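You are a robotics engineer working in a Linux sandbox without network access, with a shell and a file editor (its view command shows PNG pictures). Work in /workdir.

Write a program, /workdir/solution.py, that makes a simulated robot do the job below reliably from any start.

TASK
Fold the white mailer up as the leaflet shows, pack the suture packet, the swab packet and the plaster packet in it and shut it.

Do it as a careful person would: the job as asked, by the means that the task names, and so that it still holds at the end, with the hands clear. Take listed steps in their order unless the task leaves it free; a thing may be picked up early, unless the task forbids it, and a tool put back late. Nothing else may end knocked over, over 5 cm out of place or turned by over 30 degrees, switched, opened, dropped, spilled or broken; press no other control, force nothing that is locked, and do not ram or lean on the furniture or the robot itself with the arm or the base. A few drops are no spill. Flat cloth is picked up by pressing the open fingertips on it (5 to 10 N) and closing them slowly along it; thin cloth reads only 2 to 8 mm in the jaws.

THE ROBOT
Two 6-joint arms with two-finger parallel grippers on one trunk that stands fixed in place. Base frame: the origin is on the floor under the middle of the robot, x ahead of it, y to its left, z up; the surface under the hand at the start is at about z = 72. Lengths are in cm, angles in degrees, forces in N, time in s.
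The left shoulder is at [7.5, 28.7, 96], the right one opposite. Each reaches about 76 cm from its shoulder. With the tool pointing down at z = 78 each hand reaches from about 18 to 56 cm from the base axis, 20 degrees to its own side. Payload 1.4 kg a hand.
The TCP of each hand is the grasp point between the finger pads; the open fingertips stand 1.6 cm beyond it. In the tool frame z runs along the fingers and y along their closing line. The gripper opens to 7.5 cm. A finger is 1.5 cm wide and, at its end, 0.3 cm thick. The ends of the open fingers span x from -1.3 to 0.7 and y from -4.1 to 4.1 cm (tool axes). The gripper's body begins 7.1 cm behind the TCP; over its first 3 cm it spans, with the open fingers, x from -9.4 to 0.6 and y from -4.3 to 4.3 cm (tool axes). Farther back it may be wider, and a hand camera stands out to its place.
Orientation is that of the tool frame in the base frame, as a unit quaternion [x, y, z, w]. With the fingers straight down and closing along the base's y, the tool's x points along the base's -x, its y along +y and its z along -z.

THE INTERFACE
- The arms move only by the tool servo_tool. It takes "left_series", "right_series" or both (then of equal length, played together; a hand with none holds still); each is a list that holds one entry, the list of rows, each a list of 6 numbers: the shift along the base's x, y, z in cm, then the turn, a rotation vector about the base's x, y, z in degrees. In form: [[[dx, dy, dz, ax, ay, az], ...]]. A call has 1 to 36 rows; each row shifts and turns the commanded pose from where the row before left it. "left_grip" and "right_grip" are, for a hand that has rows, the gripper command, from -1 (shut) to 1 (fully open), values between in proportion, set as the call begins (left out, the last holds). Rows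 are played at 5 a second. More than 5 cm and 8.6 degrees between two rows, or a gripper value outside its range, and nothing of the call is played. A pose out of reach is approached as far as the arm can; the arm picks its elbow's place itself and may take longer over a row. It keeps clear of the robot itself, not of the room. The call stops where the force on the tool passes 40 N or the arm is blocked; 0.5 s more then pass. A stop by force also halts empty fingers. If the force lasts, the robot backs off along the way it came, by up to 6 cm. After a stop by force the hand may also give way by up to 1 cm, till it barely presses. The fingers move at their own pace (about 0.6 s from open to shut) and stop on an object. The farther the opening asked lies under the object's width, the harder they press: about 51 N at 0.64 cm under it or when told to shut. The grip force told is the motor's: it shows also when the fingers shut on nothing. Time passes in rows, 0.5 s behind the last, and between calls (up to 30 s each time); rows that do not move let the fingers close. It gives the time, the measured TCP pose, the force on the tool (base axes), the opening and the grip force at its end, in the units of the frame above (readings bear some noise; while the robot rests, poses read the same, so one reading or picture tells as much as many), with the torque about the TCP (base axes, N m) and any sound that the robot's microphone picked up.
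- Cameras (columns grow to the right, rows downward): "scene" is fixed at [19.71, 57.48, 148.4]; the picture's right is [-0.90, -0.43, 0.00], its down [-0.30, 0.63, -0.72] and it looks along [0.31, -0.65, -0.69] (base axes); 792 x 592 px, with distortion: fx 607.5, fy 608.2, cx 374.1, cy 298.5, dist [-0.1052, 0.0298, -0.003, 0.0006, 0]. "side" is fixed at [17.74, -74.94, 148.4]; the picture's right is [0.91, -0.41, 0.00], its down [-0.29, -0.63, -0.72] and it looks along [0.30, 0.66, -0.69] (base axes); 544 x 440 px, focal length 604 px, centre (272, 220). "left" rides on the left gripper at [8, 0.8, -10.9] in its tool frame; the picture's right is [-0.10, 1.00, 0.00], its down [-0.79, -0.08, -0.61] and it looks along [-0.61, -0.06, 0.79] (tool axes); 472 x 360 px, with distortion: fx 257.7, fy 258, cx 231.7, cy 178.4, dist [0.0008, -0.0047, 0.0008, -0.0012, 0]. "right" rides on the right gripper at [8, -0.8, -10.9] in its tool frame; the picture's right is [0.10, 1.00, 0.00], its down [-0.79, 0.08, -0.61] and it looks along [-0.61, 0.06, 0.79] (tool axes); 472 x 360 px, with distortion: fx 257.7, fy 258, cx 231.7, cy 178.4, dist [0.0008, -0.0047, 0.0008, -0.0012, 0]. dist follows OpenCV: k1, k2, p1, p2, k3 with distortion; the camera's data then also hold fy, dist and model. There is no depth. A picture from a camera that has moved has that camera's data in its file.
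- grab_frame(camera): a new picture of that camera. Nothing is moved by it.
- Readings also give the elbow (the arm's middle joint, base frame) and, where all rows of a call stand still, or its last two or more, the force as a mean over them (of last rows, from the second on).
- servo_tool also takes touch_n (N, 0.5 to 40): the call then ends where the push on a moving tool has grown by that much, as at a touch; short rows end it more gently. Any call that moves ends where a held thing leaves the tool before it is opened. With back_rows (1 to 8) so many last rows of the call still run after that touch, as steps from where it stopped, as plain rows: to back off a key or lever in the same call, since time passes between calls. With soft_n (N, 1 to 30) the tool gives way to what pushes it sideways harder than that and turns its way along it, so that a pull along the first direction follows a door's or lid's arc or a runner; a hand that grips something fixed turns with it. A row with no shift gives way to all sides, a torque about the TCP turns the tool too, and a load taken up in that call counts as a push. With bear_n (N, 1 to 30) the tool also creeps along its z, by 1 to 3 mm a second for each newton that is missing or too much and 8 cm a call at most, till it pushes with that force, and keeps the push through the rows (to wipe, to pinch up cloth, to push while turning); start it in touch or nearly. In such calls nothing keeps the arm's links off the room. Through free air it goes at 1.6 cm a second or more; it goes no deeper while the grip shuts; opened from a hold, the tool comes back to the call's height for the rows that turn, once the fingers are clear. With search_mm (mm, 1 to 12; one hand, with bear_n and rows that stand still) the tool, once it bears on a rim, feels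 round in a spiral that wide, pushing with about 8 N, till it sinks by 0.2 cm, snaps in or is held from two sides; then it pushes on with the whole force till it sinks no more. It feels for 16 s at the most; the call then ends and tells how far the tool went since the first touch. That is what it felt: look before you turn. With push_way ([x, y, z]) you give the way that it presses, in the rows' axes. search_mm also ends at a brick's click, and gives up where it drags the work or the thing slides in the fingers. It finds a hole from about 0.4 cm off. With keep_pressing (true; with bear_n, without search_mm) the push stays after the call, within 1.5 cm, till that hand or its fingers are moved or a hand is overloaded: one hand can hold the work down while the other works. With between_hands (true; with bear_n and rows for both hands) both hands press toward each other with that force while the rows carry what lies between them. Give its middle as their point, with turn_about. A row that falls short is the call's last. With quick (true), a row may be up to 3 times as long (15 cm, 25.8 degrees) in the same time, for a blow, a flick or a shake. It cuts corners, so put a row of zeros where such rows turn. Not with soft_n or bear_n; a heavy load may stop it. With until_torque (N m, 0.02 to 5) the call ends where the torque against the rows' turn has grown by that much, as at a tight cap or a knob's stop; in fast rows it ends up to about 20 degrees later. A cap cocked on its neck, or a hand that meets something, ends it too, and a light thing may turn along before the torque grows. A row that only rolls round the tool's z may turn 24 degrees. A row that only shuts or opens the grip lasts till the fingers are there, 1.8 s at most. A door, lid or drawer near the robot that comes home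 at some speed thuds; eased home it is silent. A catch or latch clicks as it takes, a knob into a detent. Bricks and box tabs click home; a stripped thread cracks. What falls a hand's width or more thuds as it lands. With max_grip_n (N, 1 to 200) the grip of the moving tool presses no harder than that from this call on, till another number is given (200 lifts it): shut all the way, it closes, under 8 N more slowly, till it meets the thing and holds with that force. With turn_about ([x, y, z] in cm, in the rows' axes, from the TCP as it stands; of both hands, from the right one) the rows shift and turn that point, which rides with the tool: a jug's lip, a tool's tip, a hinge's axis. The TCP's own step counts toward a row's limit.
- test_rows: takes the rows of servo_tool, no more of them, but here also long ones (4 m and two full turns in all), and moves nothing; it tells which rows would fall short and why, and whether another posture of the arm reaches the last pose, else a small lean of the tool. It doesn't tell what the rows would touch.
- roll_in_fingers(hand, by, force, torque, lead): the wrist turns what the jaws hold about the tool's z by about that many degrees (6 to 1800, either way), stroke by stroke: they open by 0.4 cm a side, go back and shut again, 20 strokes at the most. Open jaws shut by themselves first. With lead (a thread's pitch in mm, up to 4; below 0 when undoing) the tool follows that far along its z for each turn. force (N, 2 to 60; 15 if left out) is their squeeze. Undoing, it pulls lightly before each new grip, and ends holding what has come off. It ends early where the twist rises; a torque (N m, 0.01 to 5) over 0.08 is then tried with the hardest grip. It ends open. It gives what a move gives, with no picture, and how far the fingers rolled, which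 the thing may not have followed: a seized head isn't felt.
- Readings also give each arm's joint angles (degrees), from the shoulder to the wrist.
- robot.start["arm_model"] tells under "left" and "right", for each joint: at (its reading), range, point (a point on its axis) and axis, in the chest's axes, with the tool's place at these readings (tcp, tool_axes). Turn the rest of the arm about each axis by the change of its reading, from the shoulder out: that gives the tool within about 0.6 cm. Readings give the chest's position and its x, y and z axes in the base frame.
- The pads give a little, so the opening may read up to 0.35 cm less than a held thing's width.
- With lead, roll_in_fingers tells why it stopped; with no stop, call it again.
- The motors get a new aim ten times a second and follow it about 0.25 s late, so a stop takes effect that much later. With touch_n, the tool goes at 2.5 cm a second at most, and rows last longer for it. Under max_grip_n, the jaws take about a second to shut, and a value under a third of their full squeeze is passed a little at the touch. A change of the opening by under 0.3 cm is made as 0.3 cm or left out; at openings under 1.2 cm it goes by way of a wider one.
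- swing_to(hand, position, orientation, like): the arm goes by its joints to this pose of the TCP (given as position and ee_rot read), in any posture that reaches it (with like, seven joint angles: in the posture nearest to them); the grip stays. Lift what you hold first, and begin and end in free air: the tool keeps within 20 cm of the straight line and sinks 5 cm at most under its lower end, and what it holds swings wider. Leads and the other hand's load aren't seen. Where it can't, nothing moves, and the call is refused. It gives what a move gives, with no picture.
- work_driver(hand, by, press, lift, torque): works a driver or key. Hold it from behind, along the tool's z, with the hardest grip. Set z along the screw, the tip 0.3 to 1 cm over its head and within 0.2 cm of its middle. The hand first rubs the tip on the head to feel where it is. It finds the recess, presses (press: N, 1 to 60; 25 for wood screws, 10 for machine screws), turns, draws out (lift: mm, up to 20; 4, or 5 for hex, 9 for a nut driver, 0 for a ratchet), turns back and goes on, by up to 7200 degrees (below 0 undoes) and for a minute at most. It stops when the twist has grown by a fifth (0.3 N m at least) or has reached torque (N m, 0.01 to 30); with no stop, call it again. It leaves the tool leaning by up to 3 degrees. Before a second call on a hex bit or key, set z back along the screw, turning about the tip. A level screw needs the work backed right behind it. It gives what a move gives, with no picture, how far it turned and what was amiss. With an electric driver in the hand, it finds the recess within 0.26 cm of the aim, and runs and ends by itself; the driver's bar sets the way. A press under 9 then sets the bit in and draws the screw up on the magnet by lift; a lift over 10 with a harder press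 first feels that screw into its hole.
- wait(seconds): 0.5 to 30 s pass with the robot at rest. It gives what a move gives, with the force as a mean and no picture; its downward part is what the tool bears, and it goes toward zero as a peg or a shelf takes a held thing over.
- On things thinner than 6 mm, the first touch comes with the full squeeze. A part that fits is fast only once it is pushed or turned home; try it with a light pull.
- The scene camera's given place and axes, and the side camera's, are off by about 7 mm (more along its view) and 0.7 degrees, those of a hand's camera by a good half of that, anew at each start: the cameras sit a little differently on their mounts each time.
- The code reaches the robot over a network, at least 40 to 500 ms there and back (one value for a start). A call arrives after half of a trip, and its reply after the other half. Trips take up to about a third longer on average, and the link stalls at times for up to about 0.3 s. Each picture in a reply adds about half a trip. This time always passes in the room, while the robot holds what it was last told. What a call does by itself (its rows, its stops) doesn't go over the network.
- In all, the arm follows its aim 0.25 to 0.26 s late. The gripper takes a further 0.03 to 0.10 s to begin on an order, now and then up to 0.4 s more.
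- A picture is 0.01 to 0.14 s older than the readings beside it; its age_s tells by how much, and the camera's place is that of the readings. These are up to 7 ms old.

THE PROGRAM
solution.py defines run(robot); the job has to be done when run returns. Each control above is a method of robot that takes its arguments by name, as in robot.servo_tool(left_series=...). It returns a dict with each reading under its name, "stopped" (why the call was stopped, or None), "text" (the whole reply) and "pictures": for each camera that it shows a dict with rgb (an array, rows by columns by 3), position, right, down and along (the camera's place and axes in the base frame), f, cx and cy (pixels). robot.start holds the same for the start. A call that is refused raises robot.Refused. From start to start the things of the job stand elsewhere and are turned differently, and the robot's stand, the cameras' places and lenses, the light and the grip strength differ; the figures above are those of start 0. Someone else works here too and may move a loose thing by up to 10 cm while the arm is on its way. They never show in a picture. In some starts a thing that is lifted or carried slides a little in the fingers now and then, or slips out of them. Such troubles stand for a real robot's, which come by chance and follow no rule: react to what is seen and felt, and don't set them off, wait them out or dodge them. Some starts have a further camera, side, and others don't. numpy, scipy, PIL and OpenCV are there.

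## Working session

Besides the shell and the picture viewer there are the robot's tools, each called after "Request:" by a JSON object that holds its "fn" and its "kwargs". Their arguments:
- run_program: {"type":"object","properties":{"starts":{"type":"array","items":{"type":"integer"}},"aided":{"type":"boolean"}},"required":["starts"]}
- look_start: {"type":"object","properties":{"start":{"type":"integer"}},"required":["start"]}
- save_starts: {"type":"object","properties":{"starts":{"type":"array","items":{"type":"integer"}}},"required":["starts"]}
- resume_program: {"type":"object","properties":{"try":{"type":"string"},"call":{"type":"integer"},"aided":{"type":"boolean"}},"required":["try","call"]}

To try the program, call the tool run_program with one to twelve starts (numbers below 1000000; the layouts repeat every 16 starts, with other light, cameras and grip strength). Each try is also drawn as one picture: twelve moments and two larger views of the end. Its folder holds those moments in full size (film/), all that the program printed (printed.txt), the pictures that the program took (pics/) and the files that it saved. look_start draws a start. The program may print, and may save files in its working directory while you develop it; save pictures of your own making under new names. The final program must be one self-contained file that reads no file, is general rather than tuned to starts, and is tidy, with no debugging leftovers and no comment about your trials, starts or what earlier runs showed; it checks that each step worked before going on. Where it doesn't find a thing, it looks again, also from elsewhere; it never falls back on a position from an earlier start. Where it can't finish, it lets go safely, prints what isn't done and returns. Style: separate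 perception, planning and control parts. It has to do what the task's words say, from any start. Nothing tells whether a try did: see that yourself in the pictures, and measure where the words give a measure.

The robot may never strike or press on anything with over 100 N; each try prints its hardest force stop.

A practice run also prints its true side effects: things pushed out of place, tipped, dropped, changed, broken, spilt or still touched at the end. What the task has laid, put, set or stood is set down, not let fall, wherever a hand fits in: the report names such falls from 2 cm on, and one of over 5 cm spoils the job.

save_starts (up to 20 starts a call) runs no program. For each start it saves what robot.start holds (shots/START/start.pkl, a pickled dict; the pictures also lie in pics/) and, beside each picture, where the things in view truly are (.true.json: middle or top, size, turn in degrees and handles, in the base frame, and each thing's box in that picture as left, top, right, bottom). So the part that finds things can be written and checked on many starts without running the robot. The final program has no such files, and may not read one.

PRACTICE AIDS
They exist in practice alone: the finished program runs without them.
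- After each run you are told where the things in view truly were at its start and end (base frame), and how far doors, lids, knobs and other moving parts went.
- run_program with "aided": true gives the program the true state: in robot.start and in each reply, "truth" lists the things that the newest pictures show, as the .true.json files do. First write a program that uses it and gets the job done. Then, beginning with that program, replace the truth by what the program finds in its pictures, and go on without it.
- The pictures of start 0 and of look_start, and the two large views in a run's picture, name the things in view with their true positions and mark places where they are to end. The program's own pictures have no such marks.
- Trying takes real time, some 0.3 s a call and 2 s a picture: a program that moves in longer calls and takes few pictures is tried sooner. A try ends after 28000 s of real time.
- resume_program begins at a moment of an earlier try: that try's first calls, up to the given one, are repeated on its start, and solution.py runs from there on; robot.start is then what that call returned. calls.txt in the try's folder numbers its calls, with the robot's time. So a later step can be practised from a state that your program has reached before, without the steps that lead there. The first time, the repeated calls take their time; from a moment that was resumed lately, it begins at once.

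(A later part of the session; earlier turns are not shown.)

```bash
cd /workdir; cat src/40_plan*
```

```text
# ======================================================================================
# Planning: waypoints in the mailer's frame
# ======================================================================================

OPEN = 7.5
DOWN = np.array([0, 0, -1.0])
TIP = np.array([-0.3, 0, 1.6])      # the end of the shut fingers in the tool frame
PADS = np.array([-0.5, 0, 0.8])     # where they hold a packet
MIDDLE = np.array([5, 0, CARD])     # of the flat blank
LEAST_X = 41                        # of the box, once the wrists need room in front of the trunk
SLOW, STEADY, FAST = 0.4, 1.0, 3.0  # cm a row


@dataclass
class Waypoint:
    side: int
    point: np.ndarray
    turn: np.ndarray
    push: np.ndarray    # the force that the hand is to exert there
    at: np.ndarray      # the point of the hand that is meant, in the tool frame
    pace: float


def raised(goal, height):
    return replace(goal, point=goal.point + [0, 0, height])


def backed(goal, distance):
    """The waypoint moved back along the fingers."""
    return replace(goal, point=goal.point - distance * goal.turn[:, 2])


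def posture(camera, pitch=0.0, roll=0.0):
    """Tool axes of a hand that points down, with its camera toward the azimuth `camera`.

    It leans toward its camera by `pitch`, and toward the azimuth camera + 90 by `roll`.
    """
    return about_z(camera) @ rotation([-roll, 0, 0]) @ rotation([0, pitch, 0]) @ np.diag([1.0, -1, -1])


def lowest(turn):
    """The point of the shut fingers' end that meets a level surface first."""
    return TIP + [np.clip(-3 * turn[2, 0], -0.5, 0.5), 0, 0]


def fingertip(turn, which, opening):
    """The same for one open finger's pad: +1 is the one toward which a positive roll leans."""
    return lowest(turn) + [0, -which * opening / 2, 0]


class Place:
    """Makes waypoints for one hand in the mailer's frame, mirrored so that v runs to the hand's side."""

    def __init__(self, mailer, side):
        self.mailer, self.side, self.origin = mailer, side, mailer.origin
        self.mirror = np.diag([1.0, side, 1.0])
        self.axes = about_z(mailer.yaw) @ self.mirror

    def __call__(self, point, turn, pace=STEADY, push=(0, 0, 0), at=TIP):
        return Waypoint(self.side, self.origin + self.axes @ point, self.axes @ turn @ self.mirror,
                        self.axes @ push, self.mirror @ at, pace)

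    def local(self, point):
        return self.axes.T @ (point - self.origin)

    def behind(self, name, spot, gap, folds):
        """The point `gap` off a panel's outer face, at a spot of the flat blank, if it were folded so."""
        turn, shift = self.mailer.with_folds(folds).panel_frames()[name]
        return self.local(turn @ self.mirror @ [*spot, -gap] + shift)

    def sweep(self, name, keys, pace=STEADY):
        """Waypoints behind a panel as it folds, through keys (fold, u, v, gap, posture)."""
        way = []
        for (*first, first_turn), (*last, last_turn) in zip(keys, keys[1:]):
            for share in steps(0, 1, 8 / max(abs(last[0] - first[0]), 8))[bool(way):]:
                fold, u, v, gap = first + share * (np.array(last) - first)
                turn = rotation(share * rotvec_of(last_turn @ first_turn.T)) @ first_turn
                point = self.behind(name, (u, v), gap, {name: fold})
                way.append(self(np.maximum(point, [-np.inf, -np.inf, 1.2]), turn, pace))
        return way


def parked(side):
    return Place(Mailer(0, 0, 0), side)((30, 33, 24), posture(170), FAST)


def standby(at):
    """Clear of the mailer however it is folded, with the hand's camera on it."""
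    if at.mailer.folds[part(at.side, "outer wall")] > 70:
        return at((0, 23, 21), posture(100, 33), FAST)
    return at((-3, 21, 18), posture(100, 20), FAST)


def second_look(mailer, side):
    return Place(mailer, side)((-7, 22, 25), posture(120, 22), FAST)


def table_looks(side):
    """Poses from which a hand's camera sees its half of the table."""
    at = Place(Mailer(0, 0, 0), side)
    return [at((40, 39, 22), posture(185)), at((29, 22, 24), posture(200, -8)), parked(side)]


def facing_robot(mailer, most=0):
    """The mailer as if it were turned about its middle to within so many degrees of straight."""
    yaw = np.clip(wrapped(mailer.yaw), -most, most)
    return mailer.moved_to(*(mailer.origin + (about_z(mailer.yaw) - about_z(yaw)) @ MIDDLE)[:2], yaw)


def calibration_looks(blank, side):
    """Poses over the blank that differ in all joints."""
    x, y, _ = facing_robot(blank).pose
    at = Place(Mailer(np.clip(x, 37, 43), np.clip(y, -10, 10), 0), side)
    return [at((0, 14, 10), posture(180, 10)), at((0, 12, 10), posture(180, 10, 35)),
            at((-6, 8, 10), posture(90, 25, -30)), at((-4, 8, 10), posture(150, 25, -25)),
            at((10, 13, 11), posture(180, 10, -50)), at((6, 10, 10), posture(90, 30, 35)), at((0, 16, 10), posture(90, 35))]


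def route(mailer, goal):
    """The mailer's poses as it is slid to a goal (x, y, yaw): its middle goes straight, and a big turn comes last."""
    turn = wrapped(goal[2] - mailer.yaw)
    first, last = (np.r_[pose[:2], 0] + about_z(pose[2]) @ MIDDLE for pose in (mailer.pose, goal))
    early = np.clip(turn, -25, 25)
    keys = [(first + share * (last - first), share * early) for share in steps(0, 1, 0.1)]
    keys += [(last, turned) for turned in steps(early, turn, 8)[1:]]
    return [mailer.moved_to(*(middle - about_z(mailer.yaw + turned) @ MIDDLE)[:2], wrapped(mailer.yaw + turned))
            for middle, turned in keys]


def needed_room(mailer, goal):
    """The cells that the mailer passes on its way to the work place, and those that the work there takes."""
    x = max(goal[0], LEAST_X)
    work = [np.array([(x + u, side * v) for u, v in half for side in SIDES])
            for half in (((-19, 29), (3, 29), (8, 21)), ((0, 21), (16, 21), (26, 19)))]
    fingers = np.c_[rectangle(-15, -11, -9, 9), np.zeros(4)] @ about_z(mailer.yaw).T + mailer.origin
    return cells_under([*work, fingers, *(panel for passing in route(mailer, goal) for panel in passing.corners())], 1.5)


@dataclass
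class Pinch:
    """How a hand straddles a flap, one finger on the card inside its crease and one behind its edge, and rolls it up."""
    side: int
    crease: tuple           # a point (u, v) of it
    camera: float
    inner: int              # which finger stands on the card
    length: float           # of the flap
    tilt: float = 48
    pitch: tuple = (0, 0)   # at first and at last
    most_inset: float = 2.0
    bite: float = 19

    @property
    def inward(self):
        return self.inner * about_z(self.camera)[:, 1]

    def root(self, fold):
        """Where the inner finger stands."""
        inset = np.clip(OPEN - 0.45 - self.length * cosd(fold) - CARD * sind(fold), 0, self.most_inset)
        return np.array([*self.crease, CARD]) + inset * self.inward

    def waypoint(self, mailer, root, share, opening=OPEN, force=0, pace=STEADY, dip=0):
        turn = posture(self.camera, np.interp(share, (0, 1), self.pitch), self.inner * (share * self.tilt - dip))
        return Place(mailer, self.side)(root, turn, pace, force * DOWN, fingertip(turn, self.inner, opening))


def front_wall_pinch(arms, mailer):
    """The pinch on the front wall that is in easiest reach where the mailer lies, or None."""
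    def strain(pinch):
        root, shortfall = pinch.root(mailer.folds["front wall"]), arms[pinch.side].shortfall
        first = pinch.waypoint(mailer, root, 0, dip=4)
        return max(3, 1.5 * shortfall(first), shortfall(raised(first, 8)), shortfall(pinch.waypoint(mailer, root, 1, 2)))

    best = min((Pinch(side, (-HALF_DEPTH, v), camera, inner, HEIGHT, pitch=(0, pitch))
                for pitch, v, (camera, inner), side in product((20, 30, 5), (5.5, -5.5), ((90, -1), (270, 1)), SIDES)), key=strain)
    return best if strain(best) < 9 else None


def slide_by_front_wall(arms, mailer, goal):
    """The longest stretch of the route that a hand can go with the standing front wall in its fingers.

    Gives the hand's waypoints and the mailer as it then lies.
    """
    poses, best = route(mailer, goal), []
    for inward, pitch, v, (camera, way), side in product((0, 20), (15, 0, 30), (4, -4), ((90, 1), (270, -1)), SIDES):
        point = Place(mailer, side).behind("front wall", (-9.6, v), -CARD / 2, {})
        turn = posture(camera, pitch, way * (90 - mailer.folds["front wall"] - inward))
        stretch = [Place(pose, side)(point, turn) for pose in poses]
        if arms[side].reaches(stretch[len(best)], stretch[0], slack=3):
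            stretch = list(takewhile(lambda pose: arms[side].reaches(pose, raised(pose, 8), slack=4), stretch))
            best = max(best, stretch, key=len)
        if len(best) == len(poses):
            break
    if len(best) < 2:
        raise Trouble("no hand reaches the front wall")
    return best, poses[len(best) - 1]


def packet_grasp(arm, side, packet):
    """The waypoint at which a hand takes a packet across its width, and its pitch; None if it is out of reach."""
    yaws = wrapped(packet.yaw - 90 - 60 * side, 180) + 60 * side + np.array([0, 180 * side])
    for pitch, roll in ((13, 0), (25, 0), (0, 0), (13, 8), (13, -8), (25, 8), (25, -8), (-15, 0)):
        for yaw in yaws:
            goal = Place(Mailer(packet.x, packet.y, yaw), side)((0, 0.5, packet.level + 1.2), posture(90, pitch, roll), at=PADS)
            if arm.reaches(goal, raised(goal, 5), backed(goal, 9)):
                return goal, pitch
    return None


def moved_along(goal, packet, moved):
    """The waypoint that lies to the moved packet as the given one does to the packet."""
    turn = about_z(wrapped(moved.yaw - packet.yaw, 180))
    return replace(goal, point=[moved.x, moved.y, 0] + turn @ (goal.point - [packet.x, packet.y, 0]), turn=turn @ goal.turn)


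def laid_down(side, packet, pitch):
    """The waypoint of a hand that sets down a packet which lies lengthwise ahead."""
    return Place(Mailer(packet.x, packet.y, 90 * side), side)((0, 0.5, 1.3), posture(90, pitch), at=PADS)


def lies_in(packet, cells):
    return (cells_under([packet.corners()]) & cells).any()


def free_spots(arm, side, packet, pitch, needed, others, bare):
    """The packet laid lengthwise ahead on spots that are free and in a hand's reach, the near and roomy ones first."""
    def share(cells, margin):
        return cv2.blur(np.float32(cells), [2 * int((size / 2 + margin) / CELL) + 1 for size in (packet.width, packet.length)])

    taken = needed | cells_under([other.corners() for other in others], 1.2)
    cost = (np.hypot(MAP_X - packet.x, MAP_Y - packet.y) + 6 * np.maximum(np.abs(MAP_Y) - 35, 0) + 0.5 * MAP_X
            + 200 * (1 - share(bare, 3)) + 200 * share(taken, 1.5))
    reach = np.hypot(MAP_X - arm.points[0, 0], MAP_Y - arm.points[0, 1])
    cost[(share(taken | ~bare, 0.7) > 0) | (np.abs(reach - 42) > 16) | (np.abs(side * MAP_Y - 21) > 21)] = np.inf
    while np.isfinite(cost.min()):
        spot = replace(packet, x=MAP_X.flat[cost.argmin()], y=MAP_Y.flat[cost.argmin()], yaw=0.0)
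        if arm.reaches(laid_down(side, spot, pitch), raised(laid_down(side, spot, pitch), 4), slack=3):
            yield spot
        cost[np.hypot(MAP_X - spot.x, MAP_Y - spot.y) < 0.9] = np.inf


def packet_spot(arm, side, packet, pitch, needed, others, bare):
    """The best free spot for a packet that leaves one for the others that are in the way on its side."""
    waiting = [other for other in others if side * other.y > 0 and lies_in(other, needed)]
    for later in (waiting, []):
        for spot in free_spots(arm, side, packet, pitch, needed, others, bare):
            if all(any(free_spots(arm, side, other, 13, needed, [spot], bare)) for other in later):
                return spot
    raise Trouble(f"there is no free spot for the {packet.name}")


EDGES_DOWN = posture(270, -50)      # the fingers' slanting edges lie level
EDGE = np.array([-2.4, 0, -0.3])    # a point of these edges


def on_ears(at, walls, share=1.0):
    """Waypoint and opening of fingers that lie on a side's ears, a share of the way to these folds of the walls.

    They lie as near to the walls as they can open, since they would slip down the ears' slanting ends.
    """
    def contacts(reach, folds):
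        u = min(12.93 - 0.585 * reach, 11.37)
        return np.array([at.behind(ear, (way * u, 9 + reach), -CARD / 2, folds) for ear, way in zip(ears, (-1, 1))])

    def opening(front, back):
        return np.linalg.norm(back - front) - 1.2

    folds, ears = at.mailer.folds, [part(at.side, "front ear"), part(at.side, "back ear")]
    reach = next((reach for reach in steps(2.4, 4, 0.1) if opening(*contacts(reach, {})) < OPEN), 4)
    front, back = contacts(reach, {name: folds[name] + share * (fold - folds[name])
                                   for name, fold in zip([FRONT, BACK, *ears], [*walls, 84, 84])})
    turn = rotation([0, -np.degrees(np.arctan2(*(back - front)[::-2])), 0]) @ EDGES_DOWN
    return at((front + back) / 2, turn, SLOW, at=EDGE), opening(front, back)


def there_and_back(way):
    return way, [replace(goal, pace=max(goal.pace, 1.2)) for goal in way[-2::-1]]


# The ways of shut fingers that get behind a flap and push it so far over that it springs back to square.

def front_wall_way(at):
    upright, turn = posture(90, 25), posture(90, 25, 20)
    u = -HALF_DEPTH - HEIGHT * cosd(at.mailer.folds["front wall"]) - 1.7
    over = at.sweep("front wall", [(90, -10.3, 0, 0.3, turn), (120, -10.3, 0, 0.3, turn), (152, -10.6, 0, 0.1, upright)])
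    return there_and_back([at((u, 14, 13), upright), at((u, 0, 10), upright, FAST), at((u, 0, 2.5), upright),
                           at((min(u + 3, -7.5), 0, 3), turn), *over, replace(over[-1], push=12 * DOWN)])


def back_wall_way(at):
    now, low, high = at.mailer.folds["back wall"], posture(180, 25, -50), posture(180, 10, -45)
    up = at.sweep("back wall", [(now, 23.3, 16, 2.5, low), (now, 23.3, 6.3, 2.5, low), (now + 10, 23.3, 6.3, 1.2, low),
                                (max(now + 15, 90), 23.3, 6.3, 0.6, high)])
    over = at.sweep("back wall", [(95, 23.3, 6.3, 0.6, high), (122, 21, 6.3, 0.4, posture(140, 0, -30)),
                                  (128, 15, 4, 0.4, posture(100, 15, -15)), (132, 10.8, 2, 0.3, posture(90, 20, -10)),
                                  (152, 10.8, 2, 0.1, posture(90, 20))])
    away = at.sweep("back wall", [(75, 23.3, 6.3, 1, high), (75, 23.3, 17, 1, high)], 1.5)
    return [at((10, 21, 16), low), *up, *over, replace(over[-1], push=12 * DOWN)], [*over[::-1], *away]


def front_ear_way(at):
    name, first = part(at.side, "front ear"), posture(90, 40, 20)
    now = at.mailer.folds[name]
    way = at.sweep(name, [(now, -7.4, 13.2, 2, first), (now + 10, -7.4, 13.2, 0.4, first),
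                          (max(now + 15, 90), -7.4, 12.9, 0.5, posture(90, 45, 5)),
                          (156, -7.4, 12.8, 0.2, posture(90, 35, -5))], 0.8)
    return there_and_back([raised(way[0], 9), *way])


def back_ear_way(at):
    name, first = part(at.side, "back ear"), posture(180, 10, -55)
    now = at.mailer.folds[name]
    start = at.sweep(name, [(now, 7.8, 17, 2, first), (now, 7.8, 12.3, 2, first), (now + 10, 7.8, 12.3, 0.6, first),
                            (max(now + 15, 60), 7.8, 12.3, 0.6, posture(180, 20, -52))], 0.8)
    over = at.sweep(name, [(65, 7.8, 12.3, 0.6, posture(180, 20, -52)), (90, 7.8, 12.3, 0.5, posture(180, 28, -50)),
                           (125, 7.8, 12.3, 0.6, posture(180, 42, -40)), (154, 7.8, 12.3, 0.5, posture(180, 44, -25))], 0.8)
    return [at((2, 21, 12), first), *start, *over], [*there_and_back(over)[1], at((1, 18, 8), first, 2)]


def wing_way(at):
    name, first = part(at.side, "lid wing"), posture(180, 10, -55)
    now = at.mailer.folds[name]
    way = at.sweep(name, [(now, 16.6, 17, 2, first), (now, 16.6, 12.2, 2, first), (now + 10, 16.6, 12.2, 0.6, first),
                          (max(now + 15, 90), 16.6, 11.9, 0.5, posture(180, 28, -55)),
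                          (145, 16.6, 11.9, 0.5, posture(180, 42, -48)), (178, 16.6, 12.0, 0.2, posture(180, 45, -45))], 0.8)
    there, back = there_and_back([at((2, 21, 14), first), *way])
    return [*there, replace(there[-1], push=at.axes @ [4, 0, 0])], back
```

```bash
cd /workdir; cat src/50_ctl*; cat src/00_head* src/10_model*
```

```text
# ======================================================================================
# Control
# ======================================================================================

GRIP_STIFFNESS = 75     # N for each cm that the opening asked for lies under a held thing's width


class Hand:
    """Turns waypoints into poses to command, feeding friction, sag and the wanted push forward."""

    def __init__(self, start, side):
        self.side, self.name = side, SIDE_NAME[side]
        self.arm = Arm(start, side)
        self.read(start)
        self.forget_plan()

    def read(self, reply):
        self.joints = np.array(reply[f"{self.name}_joint angles"])[JOINTS]
        self.read_pose = (np.array(reply[f"{self.name}_position"]),
                          Rotation.from_quat(reply[f"{self.name}_ee_rot"]).as_matrix())
        self.opening = reply[f"{self.name}_opening"]
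        self.squeeze = reply[f"{self.name}_grasp_force"]
        self.force = np.array(reply[f"{self.name}_wrist_force"])

    def forget_plan(self):
        """Starts afresh from the readings."""
        self.planned, self.moving, self.push, self.load = self.joints, np.zeros(6), np.zeros(3), np.zeros(6)
        self.command = self.read_pose

    def pose(self):
        return self.arm.true_pose(self.joints - FLEX * self.load, self.moving)

    def point(self, at=TIP):
        tcp, turn = self.pose()
        return tcp + turn @ at

    def command_for(self, q, at=TIP, push=np.zeros(3)):
        self.moving = np.clip(self.moving + 4 * (q - self.planned) / FRICTION_LAG, -1, 1)
        self.planned, self.push = q, push
        tcp, tool = self.arm.pose(q)
        self.load = self.arm.torques(q, tcp + tool @ at, push)
        aim = (q + (FRICTION_LAG + BACKLASH) * self.moving - SAG * self.arm.weight_torques(q)
               + (np.degrees(1 / STIFFNESS) + FLEX) * self.load)
        return self.arm.pose(np.clip(aim, self.arm.limits[0] + 0.5, self.arm.limits[1] - 0.5))

    def joints_for(self, point, turn, at, *seeds):
        for near in seeds or [self.planned]:
            q = self.arm.readings_for(point, turn, near, at)
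            if q is not None:
                return q
        self.forget_plan()
        raise Trouble(f"the {self.name} hand can't reach {np.round(point)}")

    def commands_through(self, waypoints):
        commands = []
        for goal in waypoints:
            tcp, turn = self.arm.true_pose(self.planned, 0)
            point, push = tcp + turn @ goal.at, self.push
            twist = rotvec_of(goal.turn @ turn.T)
            count = int(max(np.linalg.norm(goal.point - point) / goal.pace,
                            np.linalg.norm(twist) / min(7.5, 4 * goal.pace),
                            np.linalg.norm(goal.push - push) / 6)) + 1
            for share in np.arange(1, count + 1) / count:
                q = self.joints_for(point + share * (goal.point - point), rotation(twist * share) @ turn, goal.at)
                commands.append(self.command_for(q, goal.at, push + share * (goal.push - push)))
        return commands

    def commands_by_joints(self, goal):
        """The way to a waypoint along a straight line in the joints' angles."""
        first, last = self.planned, self.joints_for(goal.point, goal.turn, goal.at, self.planned, self.arm.home)
        count = int((np.abs(last - first) / [4, 4, 5, 6, 6, 8]).max()) + 1
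        way = [self.arm.clear_of_trunk(first + share * (last - first)) for share in np.arange(1, count) / count]
        return [self.command_for(q) for q in [*way, last]]

    def step_to(self, command):
        step = np.r_[command[0] - self.command[0], rotvec_of(command[1] @ self.command[1].T)]
        self.command = command
        return step

    def trim(self, gain=0.6):
        """In free air: makes up for the distance between the planned pose and the one read."""
        wanted, wanted_turn = self.arm.pose(self.planned + BACKLASH * self.moving)
        position, turn = self.arm.pose(self.joints)
        self.command = (self.command[0] + gain * (position - wanted),
                        rotation(gain * rotvec_of(turn @ wanted_turn.T)) @ self.command[1])


class Crew:
    """The two hands and the cameras."""

    def __init__(self, robot):
        self.robot = robot
        self.hands = {side: Hand(robot.start, side) for side in (LEFT, RIGHT)}
        self.fixed_cameras = [name for name in ("scene", "side") if name in robot.start["pictures"]]
        self.fixed_poses = {}       # of these cameras, as measured
        self.clicks = 0

    def take(self, reply):
        """Notes a reply. Tells the row in which a call ended because something slipped from the fingers."""
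        for hand in self.hands.values():
            hand.read(reply)
        self.clicks += str(reply.get("heard")).count("click")
        stopped = reply["stopped"] or ""
        slipped = re.search(r"row (\d+).*left the tool", stopped)
        if not slipped and (stopped or any("out of reach" in key for key in reply)):
            for hand in self.hands.values():
                hand.forget_plan()
            raise Trouble(stopped or "a hand fell short of its pose")
        return int(slipped[1]) if slipped else None

    def play(self, commands, openings=None, rest=1, **options):
        """Plays commands ({side: poses}) together, with the grippers set to `openings` ({side: cm})."""
        openings = openings or {}
        hands = [self.hands[side] for side in {*commands, *openings}]
        own = [commands.get(hand.side) or [hand.command] for hand in hands]
        queue = [[poses[min(index, len(poses) - 1)] for poses in own] for index in range(max(map(len, own)) + rest)]
        for side, opening in openings.items():
            options[f"{SIDE_NAME[side]}_grip"] = float(np.clip(2 * opening / OPEN - 1, -1, 1))
        while queue:
            rows, taken = [], []
            while queue and len(rows) < 30:
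                step = np.array([hand.step_to(pose) for hand, pose in zip(hands, queue[0])])
                parts = int((np.linalg.norm(step.reshape(-1, 2, 3), axis=2) / [4.9, 8.5]).max()) + 1
                rows += [step / parts] * parts
                taken += [None] * (parts - 1) + [queue.pop(0)]
            series = {f"{hand.name}_series": [np.array(rows)[:, index].tolist()] for index, hand in enumerate(hands)}
            try:
                reply = self.robot.servo_tool(**series, **options)
            except self.robot.Refused as refusal:
                raise Trouble(str(refusal)) from refusal
            slipped_in = self.take(reply)
            if slipped_in:
                queue[:0] = filter(None, taken[slipped_in - 1:])
                resting = {side: [hand.command] for side, hand in self.hands.items() if hand not in hands}
                for hand in self.hands.values():    # a stop takes both hands' commands back to where they are
                    hand.command = hand.read_pose
                if resting:
                    self.play(resting, rest=0)

    def follow(self, *waypoints, openings=None, **options):
        """Leads each hand through its own waypoints, both at once."""
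        sides = {goal.side for goal in waypoints}
        self.play({side: self.hands[side].commands_through([goal for goal in waypoints if goal.side == side])
                   for side in sides}, openings, **options)

    def approach(self, *waypoints, **options):
        """Follows waypoints through free air and trims what is left over at the last."""
        self.follow(*waypoints, **options)
        for side in {goal.side for goal in waypoints}:
            self.hands[side].trim()

    def swing(self, *waypoints, openings=None):
        """Takes each hand through its waypoints by the joints, in free air."""
        commands = {}
        for goal in waypoints:
            commands.setdefault(goal.side, []).extend(self.hands[goal.side].commands_by_joints(goal))
        self.play(commands, openings, rest=2)
        for side in commands:
            self.hands[side].trim(0.4)

    def grip(self, side, opening, force=200, rest=4):
        self.play({}, {side: opening}, rest=rest, max_grip_n=force)
        return self.hands[side].opening

    def squeeze(self, side, width, force):
        """Grips a springy thing that gives way to about this width, and no harder than with this force."""
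        for _ in range(3):
            self.grip(side, width + 0.6, rest=1)
            self.grip(side, width - force / GRIP_STIFFNESS)
            excess = self.hands[side].squeeze - force
            if abs(excess) < 2:
                break
            width += np.clip(excess / GRIP_STIFFNESS, -0.12, 0.12)

    def look(self, camera):
        """A view from a fixed camera (by name) or from a hand's (by side)."""
        name = SIDE_NAME.get(camera, camera)
        view = View(self.robot.grab_frame(camera=name)["pictures"][name])
        if camera in self.hands:
            hand = self.hands[camera]
            view.read_pose, view.joints, view.moving = hand.read_pose, hand.joints, hand.moving
            view.hide(hand_shapes(hand.opening) @ hand.read_pose[1].T + hand.read_pose[0])
            view.position, view.axes = hand.arm.true_camera(view)
        elif camera in self.fixed_poses:
            view.position, view.axes = self.fixed_poses[camera]
        return view


"""Folds the white mailer up, packs the three packets in it and shuts it.

Lengths are in cm, angles in degrees, forces in N. The mailer's own frame has its origin on the
table under the middle of its floor, u toward the lid, v to the left of that and z up.
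"""
import re
from contextlib import contextmanager, suppress
from dataclasses import dataclass, field, replace
from functools import partial
from itertools import product, takewhile

import cv2
import numpy as np
from scipy.ndimage import map_coordinates
from scipy.optimize import least_squares
from scipy.spatial.transform import Rotation

TABLE_Z = 72.0
SIDES = LEFT, RIGHT = 1, -1
SIDE_NAME = {LEFT: "left", RIGHT: "right"}


class Trouble(Exception):
    """A step did not go as planned."""


class GiveUp(Exception):
    """A step has failed too often."""


# ======================================================================================
# Geometry
# ======================================================================================

def unit(vector):
    vector = np.asarray(vector, float)
    return vector / np.linalg.norm(vector, axis=-1, keepdims=True)


def cross_matrix(a):
    return np.array([[0, -a[2], a[1]], [a[2], 0, -a[0]], [-a[1], a[0], 0]])


def rotation(rotvec):
    """Matrix of a rotation vector in degrees."""
    return cv2.Rodrigues(np.radians(np.asarray(rotvec, float)))[0]


def rotvec_of(matrix):
    return np.degrees(Rotation.from_matrix(matrix).as_rotvec())


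def about_z(angle):
    return rotation([0, 0, angle])


def cosd(angle):
    return np.cos(np.radians(angle))


def sind(angle):
    return np.sin(np.radians(angle))


def wrapped(angle, period=360):
    return (angle + period / 2) % period - period / 2


def steps(first, last, most):
    """Evenly spaced values from first to last, no more than `most` apart."""
    return np.linspace(first, last, int(np.ceil(abs(last - first) / most)) + 1)


# ======================================================================================
# The mailer: panels joined by creases
# ======================================================================================

CARD = 0.3
HALF_DEPTH, HALF_WIDTH, HEIGHT = 5.4, 9.32, 6.32
FRONT, BACK, LID, TUCK = "front wall", "back wall", "lid", "tuck flap"


@dataclass
class Panel:
    parent: str
    crease: tuple       # a point (u, v) of the crease that joins it to its parent, on the flat blank
    axis: tuple         # direction (u, v) about which it folds up
    outline: list       # convex outline on the flat blank


def rectangle(u0, u1, v0, v1):
    return [(u0, v0), (u1, v0), (u1, v1), (u0, v1)]


def part(side, name):
    return f"{SIDE_NAME[side]} {name}"


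def make_panels():
    tuck = [(22.2, 7.9), (25.9, 7.85), (26.9, 7.55), (27.6, 6.85), (27.9, 5.85)]
    ear = [(5.85, 9.0), (5.85, 13.7), (6.2, 14.1), (9.95, 14.1), (11.35, 11.7), (11.4, 9.0)]
    wing = [(11.9, 8.25), (12.6, 10.3), (14.2, 12.3), (16.4, 13.75), (19.6, 13.75), (21.45, 8.25)]
    panels = {
        "floor": Panel("", (0, 0), (0, 0), rectangle(-5.4, 5.4, -9.32, 9.32)),
        "front wall": Panel("floor", (-5.4, 0), (0, 1), rectangle(-11.7, -5.4, -9.1, 9.1)),
        "back wall": Panel("floor", (5.4, 0), (0, -1), rectangle(5.4, 11.72, -9.1, 9.1)),
        "lid": Panel("back wall", (11.72, 0), (0, -1), rectangle(11.72, 22.2, -8.35, 8.35)),
        "tuck flap": Panel("lid", (22.2, 0), (0, -1), [(u, -v) for u, v in tuck] + tuck[::-1]),
    }
    for side in (LEFT, RIGHT):
        for name, parent, crease, outline in (
                ("front ear", "front wall", 9.0, [(-u, v) for u, v in ear]),
                ("back ear", "back wall", 9.0, ear),
                ("outer wall", "floor", 9.32, rectangle(-5.52, 5.52, 9.32, 15.64)),
                ("wall top", part(side, "outer wall"), 15.64, rectangle(-5.15, 5.15, 15.64, 16.3)),
                ("inner wall", part(side, "wall top"), 16.3,
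                 [(-5.15, 16.3), (5.15, 16.3), (4.85, 22.5), (-4.85, 22.5)]),
                ("lid wing", "lid", 8.25, wing)):
            panels[part(side, name)] = Panel(parent, (0, side * crease), (side, 0),
                                             [(u, side * v) for u, v in outline])
    for panel in panels.values():
        outline = np.array(panel.outline, float)
        turns_left = cv2.contourArea(np.float32(outline), oriented=True) > 0
        panel.outline = outline if turns_left else outline[::-1]
    return panels


PANELS = make_panels()
CREASES = [name for name in PANELS if name != "floor"]


@dataclass
class Mailer:
    """Where the mailer lies and how far each crease is folded."""
    x: float
    y: float
    yaw: float
    folds: dict = field(default_factory=lambda: dict.fromkeys(CREASES, 0.0))

    @property
    def origin(self):
        return np.array([self.x, self.y, TABLE_Z])

    @property
    def pose(self):
        return np.array([self.x, self.y, self.yaw])

    def moved_to(self, x, y, yaw):
        return replace(self, x=x, y=y, yaw=yaw)

    def bend(self, side):
        """How far a side's inner wall is turned against its outer wall."""
        return self.folds[part(side, "wall top")] + self.folds[part(side, "inner wall")]

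    def is_locked(self, side):
        """A side wall that isn't locked springs back much farther than this."""
        return self.folds[part(side, "outer wall")] > 75

    def fixed_folds(self):
        """The folds that locked side walls hold square."""
        names = ("front ear", "back ear", "outer wall", "wall top", "inner wall")
        return {part(side, name): 90.0 for side in SIDES if self.is_locked(side) for name in names}

    def with_folds(self, folds):
        return replace(self, folds={**self.folds, **folds})

    def panel_frames(self):
        """For each panel, the turn and shift that take it from the flat blank to where it is."""
        frames = {"floor": (about_z(self.yaw), self.origin)}
        for name in CREASES:
            panel = PANELS[name]
            turn = rotation(np.array([*panel.axis, 0]) * self.folds[name])
            pivot = np.array([*panel.crease, CARD / 2])
            parent_turn, parent_shift = frames[panel.parent]
            frames[name] = parent_turn @ turn, parent_turn @ (pivot - turn @ pivot) + parent_shift
        return frames

    def corners(self):
        """The corners of each panel, in the base frame."""
        return [np.c_[PANELS[name].outline, np.zeros(len(PANELS[name].outline))] @ turn.T + shift
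                for name, (turn, shift) in self.panel_frames().items()]


PACKET_HEIGHT = 1.6


@dataclass
class Packet:
    name: str
    length: float
    width: float
    hue: float          # of its carton, in degrees
    x: float = 0.0
    y: float = 0.0
    yaw: float = 0.0    # of its length
    level: float = 0.0  # of its underside, above the table

    def corners(self, margin=0.0):
        half = self.length / 2 + margin, self.width / 2 + margin
        return np.array([(u, v, self.level + z) for z in (0, PACKET_HEIGHT) for u, v in rectangle(
            -half[0], half[0], -half[1], half[1])]) @ about_z(self.yaw).T + [self.x, self.y, TABLE_Z]


PACKETS = (Packet("suture packet", 9.5, 4.8, 54), Packet("swab packet", 7.0, 5.4, 215),
           Packet("plaster packet", 8.5, 4.2, 357))
```

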